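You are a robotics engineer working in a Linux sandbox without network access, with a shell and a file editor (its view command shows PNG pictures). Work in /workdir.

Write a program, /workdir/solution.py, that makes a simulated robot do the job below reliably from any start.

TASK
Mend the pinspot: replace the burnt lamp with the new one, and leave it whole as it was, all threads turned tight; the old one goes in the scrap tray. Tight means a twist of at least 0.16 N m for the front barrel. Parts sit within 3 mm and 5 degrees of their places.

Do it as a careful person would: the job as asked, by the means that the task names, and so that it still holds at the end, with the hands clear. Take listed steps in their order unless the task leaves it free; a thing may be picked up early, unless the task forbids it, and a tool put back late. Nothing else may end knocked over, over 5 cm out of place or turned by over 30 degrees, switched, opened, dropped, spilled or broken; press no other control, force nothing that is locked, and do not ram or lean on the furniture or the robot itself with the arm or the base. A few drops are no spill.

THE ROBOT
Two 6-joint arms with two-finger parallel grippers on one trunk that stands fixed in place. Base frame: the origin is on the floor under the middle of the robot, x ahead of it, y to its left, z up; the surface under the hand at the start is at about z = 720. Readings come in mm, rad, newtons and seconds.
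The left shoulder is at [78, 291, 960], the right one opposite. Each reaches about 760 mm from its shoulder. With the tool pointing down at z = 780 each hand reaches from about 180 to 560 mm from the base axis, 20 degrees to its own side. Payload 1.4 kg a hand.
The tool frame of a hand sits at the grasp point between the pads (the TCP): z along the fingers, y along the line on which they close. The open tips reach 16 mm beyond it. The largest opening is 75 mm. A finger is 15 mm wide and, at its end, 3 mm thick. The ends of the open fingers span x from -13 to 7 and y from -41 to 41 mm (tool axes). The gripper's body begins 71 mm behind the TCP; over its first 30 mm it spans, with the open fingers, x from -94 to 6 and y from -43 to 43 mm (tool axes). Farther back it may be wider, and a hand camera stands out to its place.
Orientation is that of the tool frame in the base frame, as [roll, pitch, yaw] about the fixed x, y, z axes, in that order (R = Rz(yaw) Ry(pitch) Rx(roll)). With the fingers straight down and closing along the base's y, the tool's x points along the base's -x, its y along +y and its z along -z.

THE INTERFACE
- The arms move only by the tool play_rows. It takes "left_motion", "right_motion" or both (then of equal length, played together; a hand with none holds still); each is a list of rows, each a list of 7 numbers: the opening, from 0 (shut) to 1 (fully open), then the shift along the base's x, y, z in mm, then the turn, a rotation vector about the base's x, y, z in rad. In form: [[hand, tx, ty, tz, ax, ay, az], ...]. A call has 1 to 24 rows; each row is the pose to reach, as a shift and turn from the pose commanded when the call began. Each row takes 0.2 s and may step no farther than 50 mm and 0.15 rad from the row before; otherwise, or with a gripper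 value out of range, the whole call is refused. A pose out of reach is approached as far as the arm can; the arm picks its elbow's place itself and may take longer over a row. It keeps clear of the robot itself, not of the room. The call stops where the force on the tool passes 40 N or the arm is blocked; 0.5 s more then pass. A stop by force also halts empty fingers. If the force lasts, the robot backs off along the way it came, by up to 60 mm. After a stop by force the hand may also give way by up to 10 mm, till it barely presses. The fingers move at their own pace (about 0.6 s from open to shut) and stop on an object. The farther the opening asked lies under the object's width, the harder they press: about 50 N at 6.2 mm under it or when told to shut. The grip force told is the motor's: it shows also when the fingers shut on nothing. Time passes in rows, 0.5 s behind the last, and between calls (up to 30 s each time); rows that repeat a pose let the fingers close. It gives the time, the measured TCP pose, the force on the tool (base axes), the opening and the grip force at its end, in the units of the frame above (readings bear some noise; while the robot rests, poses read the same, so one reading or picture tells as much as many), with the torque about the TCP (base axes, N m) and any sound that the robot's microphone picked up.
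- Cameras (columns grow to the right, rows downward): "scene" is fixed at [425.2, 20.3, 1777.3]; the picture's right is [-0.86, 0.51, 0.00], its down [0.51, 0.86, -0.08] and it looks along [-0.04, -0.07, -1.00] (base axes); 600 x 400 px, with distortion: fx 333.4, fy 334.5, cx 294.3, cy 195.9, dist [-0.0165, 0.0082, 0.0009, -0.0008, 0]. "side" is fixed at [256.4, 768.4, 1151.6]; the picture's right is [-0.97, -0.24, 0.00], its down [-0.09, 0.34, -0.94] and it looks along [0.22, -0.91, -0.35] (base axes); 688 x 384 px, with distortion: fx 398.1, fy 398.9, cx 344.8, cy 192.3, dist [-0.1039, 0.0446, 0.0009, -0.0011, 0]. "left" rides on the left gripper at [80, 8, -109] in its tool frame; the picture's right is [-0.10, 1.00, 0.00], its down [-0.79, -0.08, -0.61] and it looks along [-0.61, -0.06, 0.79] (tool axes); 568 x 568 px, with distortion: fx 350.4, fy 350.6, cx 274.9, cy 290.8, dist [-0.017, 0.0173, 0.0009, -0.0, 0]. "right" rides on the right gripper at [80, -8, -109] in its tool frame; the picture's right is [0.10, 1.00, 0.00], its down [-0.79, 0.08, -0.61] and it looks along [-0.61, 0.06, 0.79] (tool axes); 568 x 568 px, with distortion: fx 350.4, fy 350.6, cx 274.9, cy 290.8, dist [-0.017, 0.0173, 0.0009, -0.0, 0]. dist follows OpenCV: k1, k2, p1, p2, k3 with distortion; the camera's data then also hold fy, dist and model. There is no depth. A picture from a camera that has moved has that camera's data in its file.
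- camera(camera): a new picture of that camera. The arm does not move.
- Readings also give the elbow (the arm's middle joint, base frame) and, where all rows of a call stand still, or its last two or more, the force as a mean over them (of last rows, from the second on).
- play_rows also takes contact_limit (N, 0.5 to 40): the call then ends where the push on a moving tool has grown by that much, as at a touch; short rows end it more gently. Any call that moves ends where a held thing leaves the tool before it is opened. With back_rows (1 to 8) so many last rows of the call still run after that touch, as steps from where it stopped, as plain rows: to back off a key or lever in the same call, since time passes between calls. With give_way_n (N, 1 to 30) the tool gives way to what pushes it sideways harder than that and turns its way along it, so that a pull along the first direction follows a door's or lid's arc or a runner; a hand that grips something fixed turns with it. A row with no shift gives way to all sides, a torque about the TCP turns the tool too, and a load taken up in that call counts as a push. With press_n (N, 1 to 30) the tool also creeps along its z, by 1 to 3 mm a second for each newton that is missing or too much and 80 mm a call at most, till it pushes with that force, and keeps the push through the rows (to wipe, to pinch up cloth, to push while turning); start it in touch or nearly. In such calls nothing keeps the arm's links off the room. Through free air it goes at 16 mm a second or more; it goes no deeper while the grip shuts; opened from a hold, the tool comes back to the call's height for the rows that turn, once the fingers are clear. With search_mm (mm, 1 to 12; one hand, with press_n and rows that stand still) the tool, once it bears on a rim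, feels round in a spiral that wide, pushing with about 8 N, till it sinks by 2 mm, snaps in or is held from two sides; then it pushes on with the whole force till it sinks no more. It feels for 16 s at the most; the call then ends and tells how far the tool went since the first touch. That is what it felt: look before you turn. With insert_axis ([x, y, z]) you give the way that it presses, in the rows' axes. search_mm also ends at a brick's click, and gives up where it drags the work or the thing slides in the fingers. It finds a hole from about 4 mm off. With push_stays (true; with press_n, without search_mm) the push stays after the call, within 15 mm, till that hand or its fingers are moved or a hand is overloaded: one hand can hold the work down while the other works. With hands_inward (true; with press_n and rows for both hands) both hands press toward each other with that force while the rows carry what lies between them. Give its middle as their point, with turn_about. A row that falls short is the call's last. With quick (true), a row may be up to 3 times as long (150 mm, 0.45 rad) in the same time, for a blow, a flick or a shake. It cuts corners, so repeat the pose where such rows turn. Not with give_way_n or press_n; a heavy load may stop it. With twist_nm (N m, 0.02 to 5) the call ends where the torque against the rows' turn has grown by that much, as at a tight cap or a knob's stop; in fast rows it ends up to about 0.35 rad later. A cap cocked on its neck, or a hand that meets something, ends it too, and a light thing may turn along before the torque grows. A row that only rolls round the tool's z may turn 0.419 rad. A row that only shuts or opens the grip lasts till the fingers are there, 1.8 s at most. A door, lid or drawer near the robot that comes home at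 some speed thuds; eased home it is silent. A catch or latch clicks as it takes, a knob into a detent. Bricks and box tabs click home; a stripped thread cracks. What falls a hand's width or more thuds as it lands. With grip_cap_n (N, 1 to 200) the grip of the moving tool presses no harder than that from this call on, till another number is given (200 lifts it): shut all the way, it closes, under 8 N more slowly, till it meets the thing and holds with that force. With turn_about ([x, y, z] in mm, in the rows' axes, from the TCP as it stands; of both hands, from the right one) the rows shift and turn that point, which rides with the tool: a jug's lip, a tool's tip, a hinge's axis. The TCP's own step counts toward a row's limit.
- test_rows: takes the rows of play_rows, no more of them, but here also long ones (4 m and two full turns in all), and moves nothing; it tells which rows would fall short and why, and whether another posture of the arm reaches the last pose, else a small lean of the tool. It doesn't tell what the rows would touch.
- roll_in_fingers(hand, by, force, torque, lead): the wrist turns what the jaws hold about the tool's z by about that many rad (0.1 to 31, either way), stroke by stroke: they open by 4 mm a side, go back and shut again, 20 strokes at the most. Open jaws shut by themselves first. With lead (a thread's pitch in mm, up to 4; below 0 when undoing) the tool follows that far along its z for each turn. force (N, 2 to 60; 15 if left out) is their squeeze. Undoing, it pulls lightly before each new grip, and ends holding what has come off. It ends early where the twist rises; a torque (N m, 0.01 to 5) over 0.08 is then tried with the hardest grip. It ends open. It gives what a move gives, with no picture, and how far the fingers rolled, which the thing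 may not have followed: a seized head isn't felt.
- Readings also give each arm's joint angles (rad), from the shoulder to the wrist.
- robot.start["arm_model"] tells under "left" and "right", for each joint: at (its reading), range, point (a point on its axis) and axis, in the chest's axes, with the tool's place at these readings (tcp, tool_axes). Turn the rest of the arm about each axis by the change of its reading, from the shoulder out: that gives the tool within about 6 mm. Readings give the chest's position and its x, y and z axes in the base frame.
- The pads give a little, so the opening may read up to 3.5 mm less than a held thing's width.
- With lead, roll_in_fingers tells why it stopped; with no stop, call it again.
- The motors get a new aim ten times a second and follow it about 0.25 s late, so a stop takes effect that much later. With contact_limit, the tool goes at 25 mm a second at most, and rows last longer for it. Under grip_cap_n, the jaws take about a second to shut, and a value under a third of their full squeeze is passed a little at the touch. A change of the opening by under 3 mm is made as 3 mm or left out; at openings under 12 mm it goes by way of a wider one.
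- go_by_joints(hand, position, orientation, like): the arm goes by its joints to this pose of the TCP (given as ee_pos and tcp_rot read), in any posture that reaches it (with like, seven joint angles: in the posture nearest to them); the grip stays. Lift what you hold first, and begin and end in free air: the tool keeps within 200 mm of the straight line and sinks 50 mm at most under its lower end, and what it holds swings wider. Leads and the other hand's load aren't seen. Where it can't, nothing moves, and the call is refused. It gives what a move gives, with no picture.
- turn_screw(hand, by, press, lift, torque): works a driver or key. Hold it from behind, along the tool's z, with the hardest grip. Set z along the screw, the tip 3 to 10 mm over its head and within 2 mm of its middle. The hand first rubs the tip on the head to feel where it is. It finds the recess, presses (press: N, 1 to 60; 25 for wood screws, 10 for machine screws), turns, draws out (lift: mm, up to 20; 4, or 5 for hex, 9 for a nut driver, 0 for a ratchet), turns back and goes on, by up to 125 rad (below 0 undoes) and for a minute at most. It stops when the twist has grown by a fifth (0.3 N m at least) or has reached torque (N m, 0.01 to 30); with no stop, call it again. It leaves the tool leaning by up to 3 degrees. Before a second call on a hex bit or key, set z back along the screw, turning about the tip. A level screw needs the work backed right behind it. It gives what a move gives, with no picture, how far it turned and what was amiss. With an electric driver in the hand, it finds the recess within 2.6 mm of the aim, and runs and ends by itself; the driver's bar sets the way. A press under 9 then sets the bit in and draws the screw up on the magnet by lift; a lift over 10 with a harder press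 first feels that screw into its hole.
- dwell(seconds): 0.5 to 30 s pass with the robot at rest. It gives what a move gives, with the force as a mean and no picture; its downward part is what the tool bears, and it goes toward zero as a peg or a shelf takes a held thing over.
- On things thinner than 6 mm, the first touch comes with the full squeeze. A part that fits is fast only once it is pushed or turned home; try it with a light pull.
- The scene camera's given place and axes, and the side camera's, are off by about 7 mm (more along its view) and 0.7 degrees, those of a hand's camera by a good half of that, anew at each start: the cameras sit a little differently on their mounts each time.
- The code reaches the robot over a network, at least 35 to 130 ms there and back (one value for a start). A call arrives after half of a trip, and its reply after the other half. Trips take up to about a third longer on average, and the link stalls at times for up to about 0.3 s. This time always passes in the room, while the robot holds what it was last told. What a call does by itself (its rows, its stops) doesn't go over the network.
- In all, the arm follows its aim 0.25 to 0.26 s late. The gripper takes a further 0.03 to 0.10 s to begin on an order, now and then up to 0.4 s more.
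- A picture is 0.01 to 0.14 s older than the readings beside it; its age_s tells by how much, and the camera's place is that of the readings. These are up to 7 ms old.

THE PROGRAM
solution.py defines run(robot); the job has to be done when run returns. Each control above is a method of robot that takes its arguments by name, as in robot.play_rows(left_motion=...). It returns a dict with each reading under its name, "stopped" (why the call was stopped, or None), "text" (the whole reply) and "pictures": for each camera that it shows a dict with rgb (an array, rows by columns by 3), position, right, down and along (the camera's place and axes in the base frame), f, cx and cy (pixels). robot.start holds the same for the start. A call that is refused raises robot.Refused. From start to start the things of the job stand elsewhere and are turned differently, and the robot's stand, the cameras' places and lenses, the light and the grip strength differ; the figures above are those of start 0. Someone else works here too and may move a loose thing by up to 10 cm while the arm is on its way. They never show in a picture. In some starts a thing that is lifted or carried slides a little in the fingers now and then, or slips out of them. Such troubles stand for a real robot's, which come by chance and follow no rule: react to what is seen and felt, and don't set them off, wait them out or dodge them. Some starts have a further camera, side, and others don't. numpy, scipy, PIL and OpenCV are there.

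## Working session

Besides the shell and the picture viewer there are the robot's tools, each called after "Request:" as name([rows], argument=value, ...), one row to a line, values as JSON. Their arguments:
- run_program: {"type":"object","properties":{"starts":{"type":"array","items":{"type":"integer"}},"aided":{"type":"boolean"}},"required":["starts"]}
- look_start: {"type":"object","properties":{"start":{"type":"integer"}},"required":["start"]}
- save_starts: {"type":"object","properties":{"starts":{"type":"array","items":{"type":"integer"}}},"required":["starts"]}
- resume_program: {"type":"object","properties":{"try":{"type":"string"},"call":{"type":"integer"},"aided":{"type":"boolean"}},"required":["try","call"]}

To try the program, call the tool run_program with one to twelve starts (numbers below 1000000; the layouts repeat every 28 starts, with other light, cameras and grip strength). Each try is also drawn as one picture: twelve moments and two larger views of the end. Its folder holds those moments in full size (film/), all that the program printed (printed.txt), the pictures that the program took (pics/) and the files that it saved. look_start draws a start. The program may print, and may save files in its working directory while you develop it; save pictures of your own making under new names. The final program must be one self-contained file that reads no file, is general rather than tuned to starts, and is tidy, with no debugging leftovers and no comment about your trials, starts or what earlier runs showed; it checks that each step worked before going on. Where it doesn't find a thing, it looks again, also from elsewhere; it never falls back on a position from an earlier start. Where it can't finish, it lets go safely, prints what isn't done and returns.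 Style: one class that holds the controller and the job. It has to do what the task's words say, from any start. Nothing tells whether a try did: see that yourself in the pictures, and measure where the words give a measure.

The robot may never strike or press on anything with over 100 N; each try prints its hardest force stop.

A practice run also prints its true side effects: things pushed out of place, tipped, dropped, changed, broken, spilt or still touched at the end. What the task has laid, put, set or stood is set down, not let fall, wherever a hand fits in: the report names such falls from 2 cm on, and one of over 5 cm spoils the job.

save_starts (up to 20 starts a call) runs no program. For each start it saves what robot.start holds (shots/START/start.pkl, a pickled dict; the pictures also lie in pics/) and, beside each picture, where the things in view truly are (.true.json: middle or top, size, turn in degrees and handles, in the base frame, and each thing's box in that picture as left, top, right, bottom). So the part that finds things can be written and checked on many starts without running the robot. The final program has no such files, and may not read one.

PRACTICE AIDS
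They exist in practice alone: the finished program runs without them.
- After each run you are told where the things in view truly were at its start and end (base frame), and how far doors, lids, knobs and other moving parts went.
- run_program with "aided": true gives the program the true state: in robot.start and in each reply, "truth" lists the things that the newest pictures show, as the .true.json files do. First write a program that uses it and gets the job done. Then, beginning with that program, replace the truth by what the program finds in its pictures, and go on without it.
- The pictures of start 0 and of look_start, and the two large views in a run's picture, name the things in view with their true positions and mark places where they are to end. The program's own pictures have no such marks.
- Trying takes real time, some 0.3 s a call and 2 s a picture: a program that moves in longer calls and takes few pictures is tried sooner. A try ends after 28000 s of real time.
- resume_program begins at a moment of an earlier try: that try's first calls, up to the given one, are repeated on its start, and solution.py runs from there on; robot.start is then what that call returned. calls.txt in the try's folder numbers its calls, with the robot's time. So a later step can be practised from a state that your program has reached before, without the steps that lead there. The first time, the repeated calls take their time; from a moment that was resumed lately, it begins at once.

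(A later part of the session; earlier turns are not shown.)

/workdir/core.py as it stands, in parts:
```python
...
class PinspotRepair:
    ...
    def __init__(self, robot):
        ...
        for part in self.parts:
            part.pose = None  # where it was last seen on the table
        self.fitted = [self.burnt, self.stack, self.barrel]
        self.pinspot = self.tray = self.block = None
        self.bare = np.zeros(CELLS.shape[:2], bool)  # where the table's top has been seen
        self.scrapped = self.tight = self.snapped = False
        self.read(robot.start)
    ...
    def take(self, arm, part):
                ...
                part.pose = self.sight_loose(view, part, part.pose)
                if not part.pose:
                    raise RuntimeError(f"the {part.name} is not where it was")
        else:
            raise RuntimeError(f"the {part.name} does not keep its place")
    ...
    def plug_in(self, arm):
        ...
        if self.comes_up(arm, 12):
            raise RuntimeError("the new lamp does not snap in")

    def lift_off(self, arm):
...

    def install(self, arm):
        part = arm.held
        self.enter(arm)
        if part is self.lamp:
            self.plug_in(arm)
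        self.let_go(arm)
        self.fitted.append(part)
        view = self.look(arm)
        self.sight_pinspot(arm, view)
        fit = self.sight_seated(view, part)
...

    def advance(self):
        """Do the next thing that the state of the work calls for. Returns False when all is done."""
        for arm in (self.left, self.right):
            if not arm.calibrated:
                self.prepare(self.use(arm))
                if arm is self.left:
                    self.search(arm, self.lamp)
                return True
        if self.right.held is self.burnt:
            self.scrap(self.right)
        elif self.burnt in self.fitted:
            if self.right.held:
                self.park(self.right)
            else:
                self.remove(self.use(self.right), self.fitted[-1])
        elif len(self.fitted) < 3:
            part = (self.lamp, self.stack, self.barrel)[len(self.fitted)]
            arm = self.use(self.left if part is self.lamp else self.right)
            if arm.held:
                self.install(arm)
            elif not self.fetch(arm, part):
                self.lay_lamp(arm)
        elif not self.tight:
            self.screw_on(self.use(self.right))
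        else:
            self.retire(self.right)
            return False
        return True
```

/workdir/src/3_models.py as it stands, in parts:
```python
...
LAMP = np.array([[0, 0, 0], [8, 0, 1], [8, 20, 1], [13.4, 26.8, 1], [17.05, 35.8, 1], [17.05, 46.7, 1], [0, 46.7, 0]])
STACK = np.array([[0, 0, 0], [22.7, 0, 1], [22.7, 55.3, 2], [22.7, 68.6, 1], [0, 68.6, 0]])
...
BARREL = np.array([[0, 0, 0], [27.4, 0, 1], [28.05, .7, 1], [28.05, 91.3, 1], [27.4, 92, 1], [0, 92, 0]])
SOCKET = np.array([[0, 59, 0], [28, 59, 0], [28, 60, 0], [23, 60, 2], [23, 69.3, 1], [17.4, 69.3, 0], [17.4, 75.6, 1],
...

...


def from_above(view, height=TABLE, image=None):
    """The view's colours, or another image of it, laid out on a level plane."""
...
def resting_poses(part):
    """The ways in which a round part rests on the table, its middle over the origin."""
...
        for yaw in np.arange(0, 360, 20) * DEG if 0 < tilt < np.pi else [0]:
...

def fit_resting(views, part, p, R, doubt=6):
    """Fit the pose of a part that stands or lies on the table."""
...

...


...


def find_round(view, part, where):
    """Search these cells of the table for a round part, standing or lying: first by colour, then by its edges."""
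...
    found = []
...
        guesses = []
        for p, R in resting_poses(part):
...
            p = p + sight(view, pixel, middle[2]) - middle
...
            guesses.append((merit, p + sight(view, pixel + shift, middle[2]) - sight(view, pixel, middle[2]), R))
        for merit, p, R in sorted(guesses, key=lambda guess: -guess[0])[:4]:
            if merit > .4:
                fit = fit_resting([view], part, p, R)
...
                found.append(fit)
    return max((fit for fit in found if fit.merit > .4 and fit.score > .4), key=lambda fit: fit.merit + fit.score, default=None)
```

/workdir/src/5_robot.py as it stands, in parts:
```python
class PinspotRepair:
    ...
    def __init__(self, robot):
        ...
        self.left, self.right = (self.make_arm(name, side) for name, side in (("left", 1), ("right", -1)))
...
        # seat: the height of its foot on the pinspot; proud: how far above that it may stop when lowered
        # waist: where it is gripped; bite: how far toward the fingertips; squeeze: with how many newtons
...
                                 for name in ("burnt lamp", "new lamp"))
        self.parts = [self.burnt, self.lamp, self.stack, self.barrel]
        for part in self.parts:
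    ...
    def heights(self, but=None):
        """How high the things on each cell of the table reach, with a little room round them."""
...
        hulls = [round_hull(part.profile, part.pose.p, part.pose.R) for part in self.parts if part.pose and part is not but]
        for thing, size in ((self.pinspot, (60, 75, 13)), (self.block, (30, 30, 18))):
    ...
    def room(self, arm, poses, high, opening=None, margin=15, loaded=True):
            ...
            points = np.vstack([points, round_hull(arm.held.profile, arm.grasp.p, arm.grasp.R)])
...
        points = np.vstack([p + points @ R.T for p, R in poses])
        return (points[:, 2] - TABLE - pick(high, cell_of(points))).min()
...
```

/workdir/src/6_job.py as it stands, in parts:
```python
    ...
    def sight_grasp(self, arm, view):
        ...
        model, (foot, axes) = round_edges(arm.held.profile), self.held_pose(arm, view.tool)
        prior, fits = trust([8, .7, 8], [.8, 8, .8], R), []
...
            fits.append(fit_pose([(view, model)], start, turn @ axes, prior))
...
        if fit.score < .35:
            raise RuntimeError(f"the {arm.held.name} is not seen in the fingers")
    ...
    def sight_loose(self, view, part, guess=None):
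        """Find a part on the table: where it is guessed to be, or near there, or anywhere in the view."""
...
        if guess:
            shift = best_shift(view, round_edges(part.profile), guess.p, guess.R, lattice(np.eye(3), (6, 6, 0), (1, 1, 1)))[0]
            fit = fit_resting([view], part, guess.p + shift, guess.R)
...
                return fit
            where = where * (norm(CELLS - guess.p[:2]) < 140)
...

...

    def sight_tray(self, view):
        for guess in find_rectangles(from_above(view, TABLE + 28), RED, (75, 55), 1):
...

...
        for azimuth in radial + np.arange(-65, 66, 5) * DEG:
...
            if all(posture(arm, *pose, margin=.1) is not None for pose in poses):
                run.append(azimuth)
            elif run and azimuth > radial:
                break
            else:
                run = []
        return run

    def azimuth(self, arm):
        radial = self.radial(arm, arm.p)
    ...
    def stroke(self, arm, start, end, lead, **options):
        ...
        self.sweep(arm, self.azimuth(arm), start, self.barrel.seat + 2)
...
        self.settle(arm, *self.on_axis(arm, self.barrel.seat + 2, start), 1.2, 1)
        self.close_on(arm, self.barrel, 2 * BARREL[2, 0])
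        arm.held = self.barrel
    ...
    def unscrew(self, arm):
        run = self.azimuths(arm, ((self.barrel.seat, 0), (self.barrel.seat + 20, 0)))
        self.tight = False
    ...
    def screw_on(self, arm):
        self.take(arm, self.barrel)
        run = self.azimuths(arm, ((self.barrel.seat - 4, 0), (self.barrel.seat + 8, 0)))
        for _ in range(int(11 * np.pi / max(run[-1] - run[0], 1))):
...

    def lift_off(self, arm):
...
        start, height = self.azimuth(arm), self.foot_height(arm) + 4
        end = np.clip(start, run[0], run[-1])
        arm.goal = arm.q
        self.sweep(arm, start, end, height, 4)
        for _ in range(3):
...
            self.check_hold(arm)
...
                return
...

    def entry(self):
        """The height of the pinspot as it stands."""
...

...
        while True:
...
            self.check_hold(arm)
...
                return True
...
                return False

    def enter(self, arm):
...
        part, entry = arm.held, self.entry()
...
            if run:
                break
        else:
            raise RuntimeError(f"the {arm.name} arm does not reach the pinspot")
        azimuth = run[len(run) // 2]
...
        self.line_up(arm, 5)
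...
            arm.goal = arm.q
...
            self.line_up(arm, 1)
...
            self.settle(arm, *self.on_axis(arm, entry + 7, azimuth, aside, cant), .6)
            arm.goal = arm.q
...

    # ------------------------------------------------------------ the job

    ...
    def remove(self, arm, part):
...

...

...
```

Request:
resume_program(try="runs/030_start0", call=270, aided=true)

```text
start 0: the program ran to its end; ended at 789 s after 126 calls; force stops 0; side effects: ps barrel is still touched; picture: runs/032_start0/film.png
truly, at the start (base frame, mm): amber filter lens middle [405.0, 30.0, 848.0], turned -90.0 degrees; new lamp middle [422.0, 278.0, 734.0], turned -62.0 degrees; front barrel middle [405.0, 30.0, 826.0], turned -90.0 degrees; scrap tray top [408.0, -300.0, 724.0], turned -52.0 degrees; pinspot body middle [405.0, 30.0, 758.0], turned -90.0 degrees; lamp block middle [326.0, 314.0, 729.0], turned -77.0 degrees; scrap tray middle [408.0, -300.0, 736.0], turned -52.0 degrees
truly, at the end (base frame, mm): lens tube middle [403.0, 28.0, 817.0], turned -87.0 degrees; amber filter lens middle [404.0, 29.0, 848.0], turned -84.0 degrees; new lamp middle [403.0, 28.0, 804.0], turned 138.0 degrees; front barrel middle [404.0, 28.0, 925.0], turned -62.0 degrees; burnt lamp middle [400.0, -268.0, 738.0], turned -166.0 degrees; scrap tray top [408.0, -300.0, 724.0], turned -52.0 degrees; pinspot body middle [403.0, 28.0, 758.0], turned -89.0 degrees; lamp block middle [326.0, 314.0, 729.0], turned -77.0 degrees; pinspot leaflet middle [725.0, 77.0, 853.0], turned -102.0 degrees; scrap tray middle [408.0, -300.0, 736.0], turned -52.0 degrees
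```

```bash
cd /workdir; cut -c1-150 runs/032_start0/log.txt | sed 's/^\[[^]]*\]//; s/grasp.*//'
```

```text
   stack 0.64 0.4
   line up [  3.2  -0.8 168.9] 
 BIAS 0 0
   stack 0.75 -0.0
   line up [  2.7   1.9 157.7] 
    truth amber filter lens [403.0, 30.0, 848.0] yaw -90.0 tilt 0
    truth lens tube [403.0, 29.0, 817.0] yaw -90.0 tilt 0
     before [-2.  -0.6  8.4] [-8.1  0.1] [-0.7  0.5 -1.5]
     canted [  1.1   0.1 -12.2] [-8.9  0.2] [ 0.2 -0.3 -1. ]
     centred [  0.8  -0.2 -20.2] [-5.5  0.2] [-2.7  0.3 -1.4]
     straight [  1.4   0.5 -28.4] [-0.7  0.1] [-2.2  1.  -1.2]
 BIAS 0 0
   stack 0.69 -0.0
   line up [ -0.4   1.1 156.9] 
    truth amber filter lens [401.0, 29.0, 848.0] yaw -89.0 tilt 0
    truth lens tube [402.0, 29.0, 817.0] yaw -89.0 tilt 0
     before [-1.6  0.   7.2] [-7.9  0.1] [ 0.7 -1.  -1.1]
     canted [  0.7   0.5 -13.4] [-8.9  0. ] [-0.1 -0.  -0.9]
     centred [  2.   -1.  -20.4] [-5.8  0.1] [ 5.   0.1 -0.5]
     straight [  1.5  -0.8 -27.8] [-1.  -0.1] [-1.7  0.2 -0.8]
 BIAS 1.5 0
   stack 0.79 0.0
   line up [  1.3  -0.8 160.9] 
    truth amber filter lens [402.0, 28.0, 848.0] yaw -89.0 tilt 0
    truth lens tube [402.0, 29.0, 817.0] yaw -89.0 tilt 0
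     before [ 0.2 -0.3  9. ] [-8.1  0.2] [-0.9 -0.1 -0.8]
     canted [  1.4  -0.2 -16.1] [-8.3 -0.1] [-0.   0.3 -0.4]
     centred [  2.    0.1 -24.1] [-5.  -0.1] [-1.4 -0.2 -2.4]
     straight [  1.9   0.1 -31.5] [-0.2 -0.2] [-2.1  0.  -1.9]
 BIAS -1.5 0
   stack 0.76 -0.0
   line up [  1.1   1.6 156.8] 
    truth amber filter lens [401.0, 29.0, 848.0] yaw -89.0 tilt 0
    truth lens tube [402.0, 29.0, 817.0] yaw -90.0 tilt 0
     before [-3.6 -0.1  8. ] [-8.  0.] [ 0.8  0.6 -1.6]
     canted [ 0.3 -0.7 -9.7] [-9.1  0. ] [-0.2  0.6 -0.4]
     centred [  0.7  -0.4 -19. ] [-5.8 -0.1] [-1.2  0.6 -1.2]
     straight [  0.6   0.9 -26.5] [-0.7 -0.1] [-1.8  0.  -1.1]
 BIAS 0 1.5
   stack 0.71 0.0
   line up [ -0.7  -0.2 156.2] 
    truth amber filter lens [401.0, 29.0, 848.0] yaw -89.0 tilt 0
    truth lens tube [401.0, 28.0, 817.0] yaw -90.0 tilt 0
     before [-1.4  1.4  8.1] [-8.   0.1] [ 0.7  0.5 -1.9]
     canted [ 0.8  1.6 -9.8] [-8.9  0.1] [ 1.  -0.6  0. ]
     centred [  2.9   1.2 -12.9] [-6.2  0.2] [-3.9  0.5 -0.2]
     straight [  3.    0.9 -14.9] [-1.5  0.4] [-3.  0.  2.]
 BIAS 0 -1.5
   stack 0.57 0.0
   line up [ -1.8   1.5 159.6] 
    truth amber filter lens [402.0, 30.0, 848.0] yaw -88.0 tilt 0
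    truth lens tube [402.0, 29.0, 817.0] yaw -89.0 tilt 0
     before [-4.  -1.8  7.3] [-7.5  0.1] [-1.   0.6 -1.6]
     canted [  0.7  -0.7 -14.6] [-8.5 -0.2] [-0.5  0.5 -0.5]
     centred [  1.6  -0.8 -22.7] [-5.6 -0. ] [-2.4 -0.3 -1.3]
     straight [  1.5  -1.  -29.8] [-0.8 -0.1] [-2.3  0.6 -0.7]
 BIAS 1.5 1.5
   stack 0.8 -0.0
   line up [  0.4  -1.3 153. ] 
    truth amber filter lens [403.0, 28.0, 848.0] yaw -89.0 tilt 0
    truth lens tube [403.0, 28.0, 817.0] yaw -90.0 tilt 0
     before [-1.   1.5  7. ] [-7.4  0.3] [ 2.4 -0.5 -0.6]
     canted [10.2  0.4 -1. ] [-11.2   0.5] [-0.1  0.1  3.1]
     centred [12.7 -0.1 -1.7] [-8.7  0.4] [-2.3  1.1  2.9]
     straight [13.2 -1.1 -3.4] [-4.1  0.8] [-3.6  0.   4.9]
 BIAS -1.5 -1.5
   stack 0.58 -0.0
   line up [ -6.2  -3.9 159.6] 
    truth amber filter lens [403.0, 29.0, 848.0] yaw -84.0 tilt 0
    truth lens tube [404.0, 29.0, 817.0] yaw -88.0 tilt 0
     before [-3.3 -1.8  7.8] [-8.  0.] [ 0.9  0.1 -1.2]
     canted [ -0.1  -1.4 -10.3] [-9.  -0.1] [-0.7 -0.   0.2]
     centred [ -0.7  -1.2 -18.4] [-5.7 -0. ] [-2.5  0.5 -1.2]
     straight [ -0.6  -2.3 -27.3] [-0.4  0. ] [-1.7  0.2 -2.4]
 BIAS 3 0
   stack 0.79 -0.0
   line up [  0.7  -0.7 158.2] 
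    truth amber filter lens [402.0, 26.0, 848.0] yaw -85.0 tilt 0
    truth lens tube [403.0, 27.0, 817.0] yaw -89.0 tilt 0
     before [ 0.6 -0.1  6.8] [-7.9 -0. ] [ 0.9  1.  -1.4]
     canted [12.6  1.8  1.4] [-10.5  -0.2] [-0.3 -0.4  2.2]
     centred [18.2  1.6 -0.7] [-8.8 -0.1] [-2.3 -0.3  1.9]
     straight [21.   0.5 -1.8] [-4.6  0. ] [-2.1 -0.8  3.2]
 BIAS 0 2.5
   stack 0.88 -0.1
   line up [ -9.5  -6.  159. ] 
    truth amber filter lens [402.0, 27.0, 848.0] yaw -84.0 tilt 0
    truth lens tube [403.0, 27.0, 817.0] yaw -88.0 tilt 0
     before [-1.1  2.4  6.8] [-8.2  0.2] [ 2.2  0.2 -1.1]
     canted [ -0.8   1.9 -11. ] [-8.8  0.2] [-0.1 -0.1 -0.4]
     centred [ -1.3   1.8 -19.5] [-5.5  0.2] [-1.6 -1.1 -2. ]
     straight [  0.2   2.  -27.4] [-0.4  0. ] [-1.6 -0.3 -1.2]
 BIAS -3 0
   stack 0.69 0.0
   line up [  1.1  -0.6 158.9] 
    truth amber filter lens [401.0, 29.0, 848.0] yaw -85.0 tilt 0
    truth lens tube [402.0, 28.0, 817.0] yaw -88.0 tilt 0
     before [-4.2  0.1  5.6] [-8.2 -0.1] [ 1.  -0.6 -1.6]
     canted [ -3.    0.2 -13. ] [-8.6  0. ] [-0.3 -0.3 -0.5]
     centred [ -2.3   0.2 -19.1] [-5.7  0.1] [-1.5 -0.4 -1.2]
     straight [ -2.9  -0.8 -24.7] [-1.1  0.2] [-1.3  0.3 -0.2]
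 BIAS 0 -2.5
   stack 0.78 -0.0
   line up [  0.3  -1.  158.7] 
    truth amber filter lens [402.0, 27.0, 848.0] yaw -85.0 tilt 0
    truth lens tube [402.0, 27.0, 817.0] yaw -88.0 tilt 0
     before [-2.6 -2.2  6.9] [-7.7  0. ] [ 0.4  0.4 -2.5]
     canted [12.  -2.2  2.7] [-11.4  -0. ] [-0.5  0.3  1.8]
     centred [16.  -2.6 -0.7] [-9.3 -0.1] [-1.9  0.2  1.9]
     straight [19.5 -2.9 -2.2] [-5.4  0. ] [-1.9 -0.5  2.7]
```

```bash
cd /workdir; cp -r src src_ctx3; python - <<'E'
import re
def sub(f,a,b):
    s=open(f).read(); assert s.count(a)==1,(f,a,s.count(a)); open(f,'w').write(s.replace(a,b))
def between(f,a,b,new):
    s=open(f).read(); i=s.index(a); j=s.index(b,i) if b else len(s); open(f,'w').write(s[:i]+new+s[j:])
M,Rb,J='src/3_models.py','src/5_robot.py','src/6_job.py'
sub(M,"BARREL = np","LENS = np.array([[0, 55.3, 0], [22.7, 55.3, 1], [22.7, 68.6, 1], [0, 68.6, 0]])\nBARREL = np")
sub(M,"for tilt in (0, LAMP_LIES, np.pi) if part.profile is LAMP else (0, np.pi / 2):","for tilt in part.tilts:")
between(M,"def find_round(",None,'''def evidence_of(view, part):
    """For each pixel: 1 if it has the part's colours, -1 if it shows the table or the tray."""
    return ~view.blind * (np.float32(np.isin(view.colours, part.colours)) - np.isin(view.colours, (WOOD, RED)))


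def colour_share(view, part, p, R):
    """How much of what is in sight of a part at this pose has its colours."""
    seen = view.colours[shadow(view, round_pieces(part.coloured, p, R)) & ~view.blind]
    return np.isin(seen, part.colours).sum() / max(len(seen), 100)


def find_round(view, part, where):
    """Search these cells of the table for a round part, standing or lying: first by colour, then by its edges."""
    radius, (low, top) = part.coloured[:, 0].max(), part.coloured[[0, -1], 1]
    size, height, evidence = max(top - low, 2 * radius), (low + top) / 2, evidence_of(view, part)
    laid = from_above(view, TABLE + height, evidence)
    found = []
    for i in peaks(where * (ring_mean(laid, 0, radius) - ring_mean(laid, .7 * size, .7 * size + 12)), .4, 3, size):
        guesses = []
        for p, R in resting_poses(part):
            middle = p + R[:, 2] * height
            pixel = project(view, np.r_[CELLS[i], TABLE + height])
            p = p + sight(view, pixel, middle[2]) - middle
            merit, shift = match_shadow(view, evidence, round_pieces(part.coloured, p, R), int(size / 2 * view.focal[0] / norm(p - view.place)))
            guesses.append((merit, p + sight(view, pixel + shift, middle[2]) - sight(view, pixel, middle[2]), R))
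        for merit, p, R in sorted(guesses, key=lambda guess: -guess[0])[:4]:
            if merit > .4:
                fit = fit_resting([view], part, p, R)
                fit.merit = match_shadow(view, evidence, round_pieces(part.coloured, fit.p, fit.R), 0)[0]
                found.append(fit)
    return max((fit for fit in found if fit.merit > .4 and fit.score > .4), key=lambda fit: fit.merit + fit.score, default=None)
''')
between(Rb,"        # seat: the height","        self.parts = [",'''        # coloured: the piece of it that shows its colours; tilts: the ways it may rest on the table
        # seat: the height of its foot on the pinspot; proud: how far above that it may stop when lowered
        # waist: where it is gripped; bite: how far toward the fingertips; squeeze: with how many newtons
        # cant, short, dip: its tilt in degrees, its offset toward the arm and its depth as it enters
        self.barrel = Record(name="front barrel", profile=BARREL, coloured=BARREL, colours=(DARK,), tilts=(0, np.pi / 2),
                             seat=60.0, proud=13, waist=60, bite=0, squeeze=28, cant=-8, short=3, dip=13)
        self.stack = Record(name="lens tube", profile=STACK, coloured=LENS, colours=(AMBER,), tilts=(0,),
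                            seat=69.4, proud=3.5, waist=31, bite=0, squeeze=22, cant=-6, short=2, dip=6)
        self.burnt, self.lamp = (Record(name=name, profile=LAMP, coloured=LAMP, colours=(PALE, DARK), tilts=(0, LAMP_LIES, np.pi),
                                        seat=60.4, proud=7, waist=41, bite=5, squeeze=35, cant=14, short=1.8, dip=3)
                                 for name in ("burnt lamp", "new lamp"))
''')
between(Rb,"        unknown = ~self.bare","        hulls = [round_hull(part.profile, part.pose.p",'''        unknown = ~self.bare & (CELLS[..., 0] > (self.pinspot.p[0] + 90 if self.pinspot else 700))
        unknown = cv2.dilate(cv2.erode(np.uint8(unknown), disc(33)), disc(45))
        # What hides the far side of the table is taken to rise like a board that leans back.
        high = np.float32(np.minimum(np.cumsum(np.maximum.accumulate(unknown), 0) * 2 * CELL, 275))
''')
sub(Rb,'''        size = 2 * int(margin / CELL) + 1
        high = cv2.dilate(high, cv2.getStructuringElement(cv2.MORPH_ELLIPSE, (size, size)))
''','''        high = cv2.dilate(high, disc(margin))
''')
sub(M,"def from_above(",'''def disc(radius):
    return cv2.getStructuringElement(cv2.MORPH_ELLIPSE, (2 * int(radius / CELL) + 1,) * 2)


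def from_above(''')
between(J,"        prior, fits = trust([8, .7, 8]","        if fit.score < .35",'''        prior, fits = trust([8, .7, 8], [.8, 8, .8], R), []
        for swung in (None, 0, 8, -8, 16, -16, 26, -26):
            turn = rotation(R[:, 1] * (swung or 0) * DEG)
            start, along = p + turn @ (foot - p), turn @ axes[:, 2]
            if swung is not None:
                slides = lattice(np.c_[along, R[:, 1], cross(along, R[:, 1])], (32, 0, 12), (1, 1, 1))
                start = start + best_shift(view, model, start, turn @ axes, slides)[0]
            fits.append(fit_pose([(view, model)], start, turn @ axes, prior))
        fit = max(fits, key=lambda fit: fit.score + .05 * (fit is fits[0]))
''')
between(J,"        where = cv2.dilate(np.uint8(self.bare)","        if guess:",'''        where = cv2.dilate(np.uint8(self.bare), disc(21)) * (self.heights(part) < 10)
        if part is self.burnt and self.tray:
            where |= self.in_tray(CELLS)
''')
sub(J,"if fit.score > .6 and fit.count > 50:\n                return fit","if fit.score > .5 and fit.count > 40 and colour_share(view, part, fit.p, fit.R) > .5:\n                return fit")
sub(J,"    def sight_tray(self",'''    def in_tray(self, places):
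        return (abs((places[..., :2] - self.tray.p[:2]) @ self.tray.R[:2, :2]) < [68, 48]).all(-1)

    def sight_tray(self''')
between(J,"    def azimuths(self","    def azimuth(self",'''    def azimuths(self, arm, stations):
        """The run of azimuths, about the arm's own, over which it can hold the part on the pinspot's
        axis at all of these heights and cants."""
        radial, run = self.radial(arm, self.pinspot.p), []
        for azimuth in radial + np.arange(-65, 66, 5) * DEG:
            poses = [self.on_axis(arm, height, azimuth, 0, cant) for height, cant in stations]
            if all(posture(arm, *pose, margin=.1) is not None for pose in poses):
                run.append(azimuth)
            elif run and azimuth > radial:
                break
            else:
                run = []
        return run

''')
sub(J,"self.azimuths(arm, (self.barrel.seat, self.barrel.seat + 20))","self.azimuths(arm, ((self.barrel.seat, 0), (self.barrel.seat + 20, 0)))")
sub(J,"self.azimuths(arm, (self.barrel.seat - 4, self.barrel.seat + 8))","self.azimuths(arm, ((self.barrel.seat - 4, 0), (self.barrel.seat + 8, 0)))")
sub(J,'''        self.settle(arm, *self.on_axis(arm, self.barrel.seat + 2, start), 1.2, 1)
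''','''        fit = self.fit_pinspot(self.look(arm), self.pinspot, 4)
        self.say('  restroke', fit and (fit.p - self.pinspot.p, round(fit.score, 2), fit.count))
        self.settle(arm, *self.on_axis(arm, self.barrel.seat + 2, start), 1.2, 1)
''')
between(J,"    def lift_off(self","    def entry(self",'''    def lift_off(self, arm):
        """Draw the held part straight up until its foot is seen to clear what stands on the pinspot."""
        clear = self.entry() + 22
        run = self.azimuths(arm, ((arm.held.seat, 0), (clear + 25, 0))) or [self.radial(arm, self.pinspot.p)]
        start, height = self.azimuth(arm), self.foot_height(arm) + 4
        end = np.clip(start, run[0], run[-1])
        arm.goal = arm.q
        self.sweep(arm, start, end, height, 4)
        for _ in range(3):
            self.move(arm, *self.on_axis(arm, max(clear, self.foot_height(arm)) + 4, end), 8)
            self.check_hold(arm)
            g = self.sight_grasp(arm, self.look(arm))
            self.say('  lifted', round(self.foot_height(arm) - self.entry(), 1), round(g.score, 2), arm.grasp.p, arm.grasp.R[:, 2] / DEG)
            if self.foot_height(arm) > clear - 6:
                return
        raise RuntimeError(f"the {arm.held.name} does not come clear")

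''')
between(J,"    def enter(self","    # ------------------------------------------------------------ the job",'''    def lower(self, arm, height, azimuth, aside=0, cant=0, step=6):
        """Lower the held part's foot to this height by steps, keeping it on its line, until it bears on something."""
        lead, stalls = np.zeros(3), 0
        aim = (self.held_pose(arm, true_pose(arm, arm.goal))[0] - self.pinspot.p) @ self.pinspot.R[:, 2]
        while True:
            before, aim = self.foot_height(arm), aim - step
            self.move(arm, *self.on_axis(arm, aim, azimuth, aside + lead, cant), 4 + step / 4)
            self.check_hold(arm)
            now = self.foot_height(arm)
            drift = self.held_pose(arm)[0] - self.pinspot.p - self.pinspot.R[:, 2] * now - aside
            lead = np.clip(lead - .6 * drift, -3, 3)
            self.say('    lower', round(now - self.entry(), 1), 'lag', round(now - aim, 1), 'drift', (drift @ rotation(UP * azimuth))[:2], arm.force)
            if now < height:
                return True
            if now - aim > 13 or now - aim > 8 and before - now < 1.5:
                return False

    def enter(self, arm):
        """Lower the held part into its place. It starts canted, so that its rim guides it like a chamfer."""
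        part, entry = arm.held, self.entry()
        for sense in (1, -1):
            cant = sense * part.cant * DEG
            run = self.azimuths(arm, ((part.seat - 8, 0), (entry + 32, 0), (entry + 9, cant)))
            if run:
                break
        else:
            raise RuntimeError(f"the {arm.name} arm does not reach the pinspot")
        azimuth = run[len(run) // 2]
        self.travel(arm, *self.on_axis(arm, entry + 32, azimuth))
        self.line_up(arm, 5)
        for short, side in ((1, 0), (1.5, 0), (1.2, 1.2), (1.2, -1.2), (.5, 0), (2, 0)):
            arm.goal = arm.q
            self.move(arm, *self.on_axis(arm, entry + 18, azimuth), 8)
            self.line_up(arm, 1)
            across = cross(UP, level(azimuth)) * side
            aside = across - level(azimuth) * sense * short * part.short
            self.settle(arm, *self.on_axis(arm, entry + 7, azimuth, aside, cant), .6)
            arm.goal = arm.q
            if self.lower(arm, entry - part.dip, azimuth, aside, cant):
                self.lower(arm, entry - part.dip - 5, azimuth, across, cant / 2)
                if self.lower(arm, part.seat + part.proud + 12, azimuth, step=10):
                    self.lower(arm, part.seat - 3, azimuth)
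                if self.foot_height(arm) < part.seat + part.proud:
                    return
            self.relax(arm)
        raise RuntimeError(f"the {part.name} does not go into its place")

''')
sub(J,"            self.unplug(arm)\n        self.lift_off(arm)","            self.unplug(arm)\n        self.fitted.pop()\n        self.lift_off(arm)")
sub(J,"        self.slide_down(arm, part.proud)\n","")
sub(J,'''        self.scrapped, self.burnt.pose = True, None
''','''        self.burnt.pose = self.sight_loose(self.look(arm), self.burnt, self.burnt.pose)
        self.say('  scrapped', self.burnt.pose and (self.burnt.pose.p, round(self.burnt.pose.score, 2), self.in_tray(self.burnt.pose.p)))
        self.scrapped = True
''')
sub(J,"self.say('  seated', round(fit.score, 2), fit.count, round(fit.rise, 1))","self.say('  seated', round(fit.score, 2), fit.count, round(fit.rise, 1), round(colour_share(view, part, fit.p, fit.R), 2))")
E
./build.sh; cat > t24.py <<'E'
from dv import *
import wrap,time
def job(f):
    n,d=pickle.load(open(f,'rb')); j=wrap.Job.__new__(wrap.Job); j.__dict__.update(d)
    fresh=PinspotRepair.__new__(PinspotRepair)
    return j
class R0:
    start=pickle.load(open('shots/4/start.pkl','rb'))
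F=PinspotRepair(R0)
def fix(j):
    for k in('barrel','stack','lamp','burnt'):
        p=getattr(j,k); pose=p.pose; vars(p).update(vars(getattr(F,k))); p.pose=pose
    return j
if __name__=='__main__':
    j=fix(job('runs/030_start1/state_154.pkl')); ims=[]
    for v in views('031_start1')+views('030_start1')[-2:-1]:
        j=fix(job('runs/030_start1/state_154.pkl')); a=j.right; g0=a.grasp.p; t=time.time()
        f=j.sight_grasp(a,v); print(v.name,g0,a.grasp.p,round(f.score,2),f.p[2]+46,v.d['truth']['front barrel']['centre'],time.time()-t)
    j=fix(job('runs/030_start4/state_263.pkl'))
    for v in views('030_start4'):
        if int(v.name)>176 and v.d['arm']=='right':
            for part in (j.stack,j.barrel):
                c=where(v,part.name); 
                if not pick(~v.blind,project(v,c),False): continue
                for g in (part.pose,None):
                    f=j.sight_loose(v,part,g); print(v.name,part.name,'guess' if g else 'free',f and ((f.p-c)[:2],round(f.score,2),f.count,round(colour_share(v,part,f.p,f.R),2)))
    j=fix(job('runs/030_start19/state_215.pkl')); a=j.left
    for c in (0,14,7,-14): print(c,np.array(j.azimuths(a,((52,0),(108,0),(85,c*DEG))))/DEG)
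E
python t24.py
```

```text
155 [21.1  0.  51.4] [30.8 -1.1 69.2] 0.74 902.4861935980716 [456.0, -20.0, 904.0] 0.2120072841644287
158 [21.1  0.  51.4] [30.7 -1.  69.3] 0.77 933.3226067479363 [458.0, -19.0, 935.0] 0.20842552185058594
156 [21.1  0.  51.4] [ 0.6  0.2 75.3] 0.9 794.2228988440452 [480.0, -177.0, 789.0] 0.20891380310058594
180 lens tube free (array([-1. , -4.4]), 0.5, 75, np.float64(0.64))
180 lens tube free (array([-1. , -4.4]), 0.5, 75, np.float64(0.64))
180 front barrel guess (array([-1.7, -4.7]), 0.82, 64, np.float64(0.97))
180 front barrel free None
197 front barrel guess None
197 front barrel free None
199 front barrel guess (array([-5.9, -6.7]), 0.72, 41, np.float64(0.95))
199 front barrel free (array([-7.2, -7.1]), 0.74, 42, np.float64(0.95))
201 lens tube free None
201 lens tube free None
201 front barrel guess (array([-59.6, 117.8]), 0.41, 50, np.float64(0.88))
201 front barrel free None
203 front barrel guess (array([-5.3, -7.3]), 0.94, 119, np.float64(0.91))
203 front barrel free (array([-54.4, 107.3]), 0.57, 34, np.float64(0.79))
266 lens tube free None
266 lens tube free None
266 front barrel guess (array([-3.9, -2.7]), 0.91, 93, np.float64(0.91))
266 front barrel free (array([-4.6, -2.6]), 0.88, 90, np.float64(0.9))
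270 front barrel guess (array([-2.3, -1.8]), 0.71, 35, np.float64(0.96))
270 front barrel free (array([-2.3, -1.8]), 0.71, 35, np.float64(0.96))
272 lens tube free None
272 lens tube free None
272 front barrel guess (array([-8.5, -6.1]), 0.75, 82, np.float64(0.92))
272 front barrel free (array([-10.4,  -7.2]), 0.64, 69, np.float64(0.91))
274 lens tube free (array([-6.8, -4. ]), 0.52, 77, np.float64(0.86))
274 lens tube free (array([-6.8, -4. ]), 0.52, 77, np.float64(0.86))
274 front barrel guess (array([-6.7, -4.2]), 0.85, 108, np.float64(0.92))
274 front barrel free (array([-6.9, -4.5]), 0.84, 107, np.float64(0.92))
276 lens tube free (array([-6.5, -2.1]), 0.5, 74, np.float64(0.89))
276 lens tube free (array([-6.5, -2.1]), 0.5, 74, np.float64(0.89))
276 front barrel guess (array([-6.5, -2.4]), 0.89, 111, np.float64(0.94))
276 front barrel free (array([-6.7, -2.5]), 0.79, 99, np.float64(0.93))
278 lens tube free (array([-2. , -3.1]), 0.47, 70, np.float64(0.65))
278 lens tube free (array([-2. , -3.1]), 0.47, 70, np.float64(0.65))
278 front barrel guess (array([-4.3, -4.1]), 0.75, 68, np.float64(0.97))
278 front barrel free (array([-4.3, -4.1]), 0.7, 64, np.float64(0.96))
0 [-94.3 -89.3 -84.3 -79.3 -74.3 -69.3 -64.3 -59.3 -54.3 -49.3 -44.3 -39.3 -34.3 -29.3 -24.3 -19.3 -14.3  -9.3  -4.3   0.7   5.7]
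14 [-54.3 -49.3 -44.3 -39.3 -34.3]
7 [-84.3 -79.3 -74.3 -69.3 -64.3 -59.3 -54.3 -49.3 -44.3 -39.3 -34.3 -29.3 -24.3 -19.3 -14.3  -9.3  -4.3]
-14 [-94.3 -89.3 -84.3 -79.3 -74.3 -69.3 -64.3 -59.3 -54.3 -49.3 -44.3 -39.3 -34.3 -29.3 -24.3 -19.3 -14.3  -9.3  -4.3   0.7   5.7]
```

```bash
cd /workdir; cat > t25.py <<'E'
from t24 import *
ims=[];cs=[]
for run,names in (('030_start4',('180','266','272','274')),('030_start0',('181','239')),):
  for v in views(run):
    if v.name in names or (run=='030_start0' and 236<int(v.name)<242):
        c=where(v,'lens tube'); p=np.r_[c[:2],720]; m=round_edges(STACK)
        sh=best_shift(v,m,p,np.eye(3),lattice(np.eye(3),(9,9,0),(1,1,1)))[0]
        f=fit_resting([v],F.stack,p+sh,np.eye(3)); print(run,v.name,f.p-p,round(f.score,2),f.count,colour_share(v,F.stack,f.p,f.R))
        ims.append(overlay(v,[(m,f.p,f.R)],size=260)); u=project(v,p+UP*35); w=350*48/norm(p-v.place)*1.3
        cs.append(crop(PAL[v.colours],u,w,260))
sheet(ims+cs,len(ims))
E
python t25.py
```

```text
030_start4 180 [-0.2 -4.2 -4. ] 0.5 75 0.6458278838608422
030_start4 266 [-4.  -2.6 -0. ] 0.3 46 0.8395313295975547
030_start4 272 [-9.9 -4.  -0.1] 0.3 25 0.8475073313782991
030_start4 274 [-6.8 -4.  -1.2] 0.47 70 0.8541473943879124
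030_start0 181 [-2.4  2.3 -2.1] 0.67 100 0.4865964912280702
030_start0 239 [-3.1  3.1 -2.4] 0.66 99 0.5405167867815082
```

View /workdir/v/a.png

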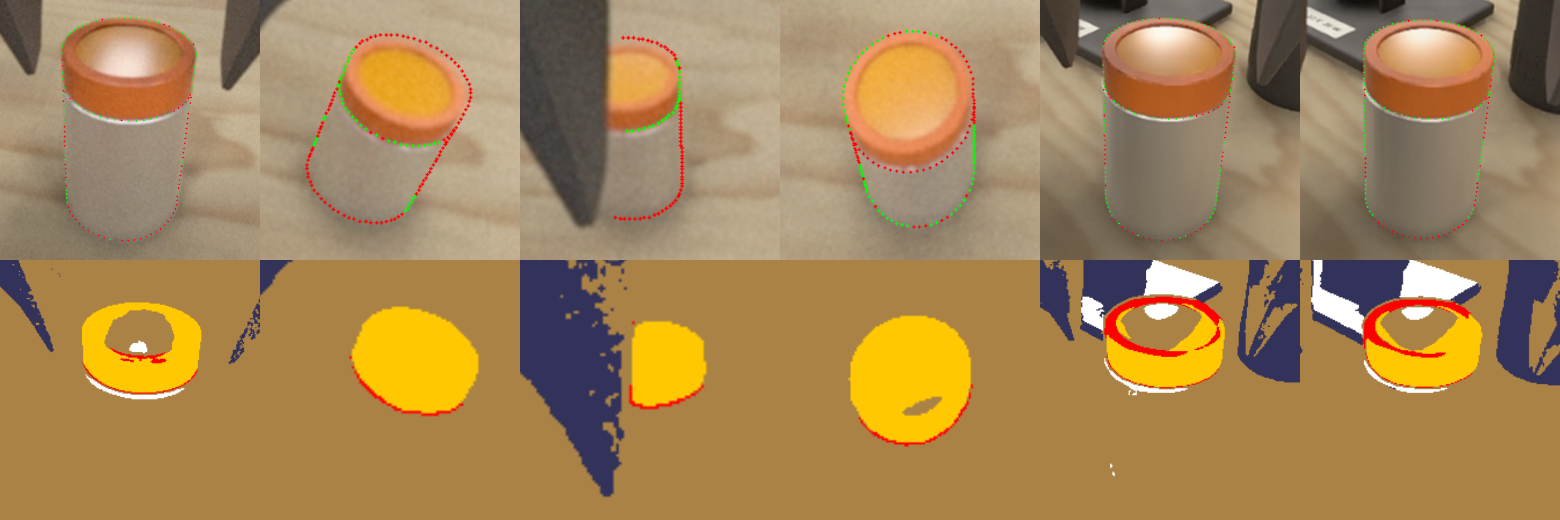

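```bash
cd /workdir; cat > ed.py <<'E'
def sub(f,a,b):
    s=open(f).read(); assert s.count(a)==1,(f,a,s.count(a)); open(f,'w').write(s.replace(a,b))
def between(f,a,b,new):
    s=open(f).read(); assert s.count(a)==1,(f,a,s.count(a)); i=s.index(a); j=s.index(b,i) if b else len(s); open(f,'w').write(s[:i]+new+s[j:])
G,V,M,Rb,J='src/1_geometry.py','src/2_vision.py','src/3_models.py','src/5_robot.py','src/6_job.py'
E
python - <<'E'
from ed import *
sub(M,"[22.7, 55.3, 2], [22.7, 68.6, 1], [0, 68.6, 0]])\nLENS","[22.7, 55.3, 2], [22.7, 67.4, 1], [21.5, 68.6, 1], [0, 68.6, 0]])\nLENS")
between(M,"def fit_resting(","def evidence_of(","")
between(M,"def find_round(","def find_round(",'''def fit_resting(view, part, p, R):
    """Fit a part that stands or lies on the table. Its merit is how well edges and colours bear it out."""
    prior = trust([6, 6, 2.5], [.3, .3, 12], rotation(UP * heading(R[:, 2])))
    fit = fit_pose([(view, round_edges(part.profile))], p, R, prior, (6, 4, 3, 2, 2))
    colour = match_shadow(view, evidence_of(view, part), round_pieces(part.coloured, fit.p, fit.R), 0)[0]
    fit.merit = (fit.score + colour) * (fit.score > .3 and colour > .3 and abs(fit.p[2] - p[2]) < 10)
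    fit.colour = colour
    return fit


''')
between(M,"        for merit, p, R in sorted(guesses",None,'''        found += [fit_resting(view, part, p, R) for merit, p, R in sorted(guesses, key=lambda guess: -guess[0])[:4] if merit > .35]
    return max((fit for fit in found if fit.merit > .95), key=lambda fit: fit.merit, default=None)
''')
sub(M,"ring_mean(laid, .7 * size, .7 * size + 12)), .4, 3, size)","ring_mean(laid, .7 * size, .7 * size + 12)), .35, 3, size)")
between(J,"            fit = fit_resting([view]","                return fit","""            fit = fit_resting(view, part, guess.p + shift, guess.R)
            if fit.merit > 1.05 and fit.count > 40:
""")
sub(Rb,"colours=(AMBER,)","colours=(AMBER, RED)")
E
./build.sh; cat > t26.py <<'E'
from t24 import *
import sys
for run in sys.argv[1:]:
    states=sorted((int(f.split('_')[-1][:-4]),f) for f in glob.glob(f'runs/{run}/state_*.pkl'))
    for v in views(run):
        n=int(v.name); st=[f for k,f in states if k<=n]
        if not st: continue
        j=fix(job(st[-1]))
        if v.d['held']:
            part=[p for p in j.parts if p.name==v.d['held']][0]; p,R=v.tool; g=v.d['grasp']
            v=masked(v,round_pieces(part.profile,p+R@g.p,R@g.R))
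        for part in (j.stack,j.barrel,j.lamp,j.burnt):
            if part.name==v.d['held'] or part.name not in v.d['truth'] or part in j.fitted: continue
            c=where(v,part.name); dist=norm(c-v.place)
            vis=pick(~v.blind,project(v,c+lattice(np.eye(3),(12,12,12),(12,12,12))),False).mean()>.8 and dist<420
            f=j.sight_loose(v,part,None)
            e=f and (f.p+f.R[:,2]*(27 if part is j.stack else part.profile[-1,1]/2)-c)
            if vis or f: print(run[4:],v.name,part.name[:8],'vis' if vis else '---',int(dist),f and (e.round(0),round(f.score,2),round(f.colour,2),f.count),'  <<<<' if (not f or norm(e)>16) else '')
E
python t26.py 030_start0 030_start4 030_start19 2>&1 | sed 's/array//; s/np.float64//g' | awk '/<<<</ || /lens/ || /burnt/'
```

```text
start0 062 new lamp --- 585 (([14., 23., -1.]), 0.58, 0.55, 39)   <<<<
start0 066 new lamp --- 654 (([  10., -321.,   -0.]), 0.54, 0.87, 32)   <<<<
start0 164 front ba vis 182 None   <<<<
start0 181 lens tub vis 175 (([-3.,  2., -1.]), 0.68, 0.38, 100) 
start0 198 lens tub vis 362 (([-3., -2., -4.]), 0.66, 0.91, 100) 
start0 200 lens tub vis 320 (([-2., -0., -3.]), 0.76, 0.8, 105) 
start0 210 burnt la --- 606 (([ 18., 547., -10.]), 0.66, 0.74, 71)   <<<<
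start0 219 burnt la --- 423 (([ 17., -41.,  -3.]), 0.7, 0.71, 57)   <<<<
start0 221 burnt la vis 416 (([  5., -40.,  -2.]), 0.72, 0.69, 57)   <<<<
start0 236 burnt la --- 437 (([ 15., -37.,  -3.]), 0.75, 0.73, 56)   <<<<
start0 239 lens tub vis 193 (([-3.,  3., -1.]), 0.61, 0.41, 90) 
start4 044 new lamp --- 734 (([ -53., -400.,   -0.]), 0.47, 0.8, 21)   <<<<
start4 180 lens tub vis 170 (([-1., -4., -3.]), 0.58, 0.62, 85) 
start4 180 front ba vis 193 None   <<<<
start4 197 front ba vis 390 (([ 10.,   1., -19.]), 0.91, 0.41, 48)   <<<<
start4 197 new lamp --- 716 (([-14., -10.,  -1.]), 0.56, 0.64, 42)   <<<<
start4 199 new lamp --- 773 (([-17., -10.,  -2.]), 0.67, 0.59, 50)   <<<<
start4 201 lens tub vis 396 (([ 2., -6., -5.]), 0.48, 0.88, 73) 
start4 205 new lamp --- 608 (([   4., -518.,   -1.]), 0.45, 0.56, 21)   <<<<
start4 213 burnt la --- 572 (([126., 567.,  -4.]), 0.7, 0.82, 79)   <<<<
start4 230 front ba --- 401 (([-84., 233., -18.]), 0.83, 0.81, 25)   <<<<
start4 230 burnt la --- 495 (([126., 407.,  -4.]), 0.77, 0.76, 82)   <<<<
start4 242 front ba vis 346 (([-13.,  13.,   2.]), 0.32, 0.64, 35)   <<<<
start4 244 front ba vis 344 (([ 10., -21., -20.]), 0.44, 0.66, 52)   <<<<
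start4 263 burnt la vis 396 (([-3.,  1., -1.]), 0.89, 0.5, 70) 
start4 266 lens tub vis 396 (([-0., -3., -5.]), 0.44, 0.88, 66) 
start4 266 burnt la vis 315 (([120., 342.,  -5.]), 0.41, 0.58, 45)   <<<<
start4 272 burnt la vis 341 (([-7., -3., -6.]), 0.67, 0.69, 69) 
start4 274 lens tub vis 323 (([-6., -4., -2.]), 0.56, 0.87, 84) 
start4 276 lens tub vis 220 (([-4., -1., -4.]), 0.58, 0.92, 86) 
start4 278 lens tub vis 189 (([-2., -3., -4.]), 0.56, 0.63, 82) 
start19 046 new lamp --- 579 (([  1., -16.,  -3.]), 0.44, 0.56, 48)   <<<<
start19 178 lens tub vis 177 (([-1., -2., -0.]), 0.76, 0.65, 111) 
start19 180 lens tub --- 295 (([ 0., -2.,  0.]), 0.89, 0.87, 59) 
start19 197 lens tub --- 482 (([ 2., -5., -3.]), 0.59, 0.67, 88) 
start19 199 lens tub --- 514 (([-0., -7., -3.]), 0.6, 0.54, 91) 
start19 209 front ba --- 450 (([-179.,  402.,  -19.]), 0.75, 0.59, 39)   <<<<
start19 218 lens tub vis 344 (([ 0., -7.,  1.]), 0.71, 0.94, 106) 
start19 218 front ba vis 290 None   <<<<
start19 220 lens tub vis 339 None   <<<<
```

```bash
cd /workdir; python - <<'E'
from ed import *
sub(Rb,'''            part.pose = None  # where it was last seen on the table
''','''            part.arm = self.left if part is self.lamp else self.right
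            part.pose = None  # where it was last seen on the table
''')
sub(Rb,"self.scrapped = self.tight = self.snapped = False","self.plugged = self.tight = self.snapped = False")
sub(J,'''        self.say('  restroke', fit and (fit.p - self.pinspot.p, round(fit.score, 2), fit.count))
''','''        self.say('  restroke', fit and (fit.p - self.pinspot.p, round(fit.score, 2), fit.count))
        self.pinspot = fit or self.pinspot
''')
sub(J,'''            raise RuntimeError("the new lamp does not snap in")
''','''            raise RuntimeError("the new lamp does not snap in")
        self.plugged = True
''')
sub(J,'''        self.say('  scrapped', self.burnt.pose and (self.burnt.pose.p, round(self.burnt.pose.score, 2), self.in_tray(self.burnt.pose.p)))
        self.scrapped = True
''','''        self.say('  scrapped', self.burnt.pose and (self.burnt.pose.p, round(self.burnt.pose.merit, 2)), self.scrapped())
''')
sub(J,"    def sight_tray(self",'''    def scrapped(self):
        pose = self.burnt.pose
        return bool(pose and self.tray and self.in_tray(pose.p + pose.R[:, 2] * LAMP[-1, 1] / 2))

    def sight_tray(self''')
between(J,"    def install(self",None,'''    def install(self, arm):
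        part = arm.held
        self.enter(arm)
        if part is self.lamp:
            self.plug_in(arm)
        self.let_go(arm)
        self.fitted.append(part)
        view = self.look(arm)
        self.sight_pinspot(arm, view)
        fit = self.sight_seated(view, part)
        self.say('  seated', round(fit.score, 2), fit.count, round(fit.rise, 1), round(colour_share(view, part, fit.p, fit.R), 2))

    def advance(self):
        """Do the next thing that the state of the work calls for. Returns False when all is done."""
        lost = [part for part in self.parts if not (part.pose or part in self.fitted or part is part.arm.held)]
        if not self.left.calibrated:
            self.prepare(self.use(self.left))
        elif lost:
            self.search(self.use(lost[0].arm), lost[0])
        elif not self.right.calibrated:
            self.prepare(self.use(self.right))
        elif self.burnt in self.fitted:
            if self.right.held:
                self.park(self.use(self.right))
            else:
                self.remove(self.use(self.right), self.fitted[-1])
        elif not self.scrapped():
            if self.right.held:
                self.scrap(self.use(self.right))
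            else:
                self.fetch(self.use(self.right), self.burnt)
        elif len(self.fitted) < 3:
            part = (self.lamp, self.stack, self.barrel)[len(self.fitted)]
            arm = self.use(part.arm)
            if arm.held:
                self.install(arm)
            elif not self.fetch(arm, part):
                self.lay_lamp(arm)
        elif not self.tight:
            self.screw_on(self.use(self.right))
        else:
            self.retire(self.right)
            return False
        return True

    def review_pinspot(self, arm):
        """Look where the pinspot stands now. Returns the view."""
        for turn in (0, .6, -.6, None, 0, .6):
            if turn is None:
                self.pinspot = self.find_pinspot(arm)
                continue
            view = self.look_at(arm, self.pinspot.p + UP * 70, 250 + 40 * bool(arm.held), self.radial(arm, self.pinspot.p) + turn, (25, 40, 10))
            view = view and self.past_load(arm, view)
            fit = view and (self.fit_pinspot(view, self.pinspot, 12) or self.search_pinspot(view))
            if fit:
                self.pinspot = self.fit_pinspot(view, fit, 6) or fit
                return view
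        raise RuntimeError("the pinspot is nowhere in sight")

    def recover(self, arm):
        """After a setback, bring the hand into the clear and see how things stand."""
        part, arm.goal = arm.held, arm.q
        if part and arm.opening > 10 and part not in self.fitted:
            if norm((self.held_pose(arm)[0] - self.pinspot.p)[:2]) < 25 and self.foot_height(arm) < self.entry() + 10:
                self.lift_off(arm)
            part = None
        else:
            if arm.jaws == 0:
                self.set_jaws(arm, 75)
            arm.held = None
            if self.room(arm, [(arm.p, arm.R)], self.heights()) < 15:
                self.move(arm, arm.p - arm.R[:, 2] * 40 + UP * 25, pace=12)
        if arm.calibrated:
            view = self.review_pinspot(arm)
            if part and part not in self.fitted:
                fit = self.sight_seated(view, part)
                self.say('  fell back?', round(fit.score, 2), fit.count, round(fit.rise, 1), round(colour_share(view, part, fit.p, fit.R), 2))
                part.pose = None
                if fit.score > .55 and colour_share(view, part, fit.p, fit.R) > .5:
                    self.fitted.append(part)

    def run(self):
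        setbacks, upset = 0, False
        while setbacks < 8:
            try:
                for arm in (self.left, self.right):
                    if upset and not arm.retired:
                        self.recover(arm)
                upset = False
                if not self.advance():
                    print("The pinspot is mended.")
                    return
            except (RuntimeError, self.robot.Refused) as trouble:
                print(f"Setback: {trouble}.")
                setbacks, upset = setbacks + 1, True


def run(robot):
    PinspotRepair(robot).run()
''')
sub(J,'''        if not part.pose:
            self.search(arm, part)
''','')
between('wrap.py',"    def go(s):","    def mark(",'''    def advance(s):
        more=super().advance()
        s.say('state',[p.name for p in s.fitted],'held',[a.held and a.held.name for a in(s.left,s.right)],'scrapped',s.scrapped(),'tight',s.tight)
        s.mark(f'{s.robot.n}'); return more
''')
sub('wrap.py',"""            if 'centre' in t: s.truth[t['name']]=t""","""            if 'centre' in t:
                old=s.truth.get(t['name'])
                if old and t['name'] not in s.held() and (norm(np.array(t['centre'])-old['centre'])>9 or abs(t['tilt']-old['tilt'])>9): print('     ',s.n,'TRUTH',t['name'],old['centre'],'->',t['centre'],'tilt',t['tilt'])
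                s.truth[t['name']]=t""")
sub('wrap.py',"s.pic=None;","s.held=lambda:[];")
sub('wrap.py',"""print('    ',s.n,[l for l in o['text'].split('\\n') if 'heard' in l],[k for k in o if 'hear' in k or 'sound' in k])""","print('    ',s.n,'heard',o.get('heard'))")
sub('wrap.py',"    def mark(","""    def run(s):
        s.robot.held=lambda:[n for a in(s.left,s.right) if a.held for n in ([a.held.name]+['amber filter lens']*(a.held is s.stack))]
        super().run()
    def mark(""")
between('wrap.py',"        for p in s.parts+","        s.read(robot.start)","""        for p in s.parts:
            for key in('profile','coloured'):
                old=getattr(p,key)
                setattr(p,key,min((LAMP,STACK,BARREL,LENS),key=lambda v:abs(v[-1,1]-old[-1,1])+abs(v[0,1]-old[0,1])))
""")
E
./build.sh; cat > drv.py <<'E'
import sys; sys.path.insert(0,'/workdir')
from wrap import *
def run(robot):
    out=sys.stdout; sys.stdout=open('log.txt','w',buffering=1)
    try: Job(Spy(robot)).run()
    except Exception as e: traceback.print_exc(file=sys.stdout); print('FAILED',repr(e),file=out)
    for l in open('log.txt'):
        if l.startswith(('Setback','The pin','Not done')): print(l.strip(),file=out)
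E
cp drv.py solution.py; python -c "import wrap"
```

```text
(no output)
```

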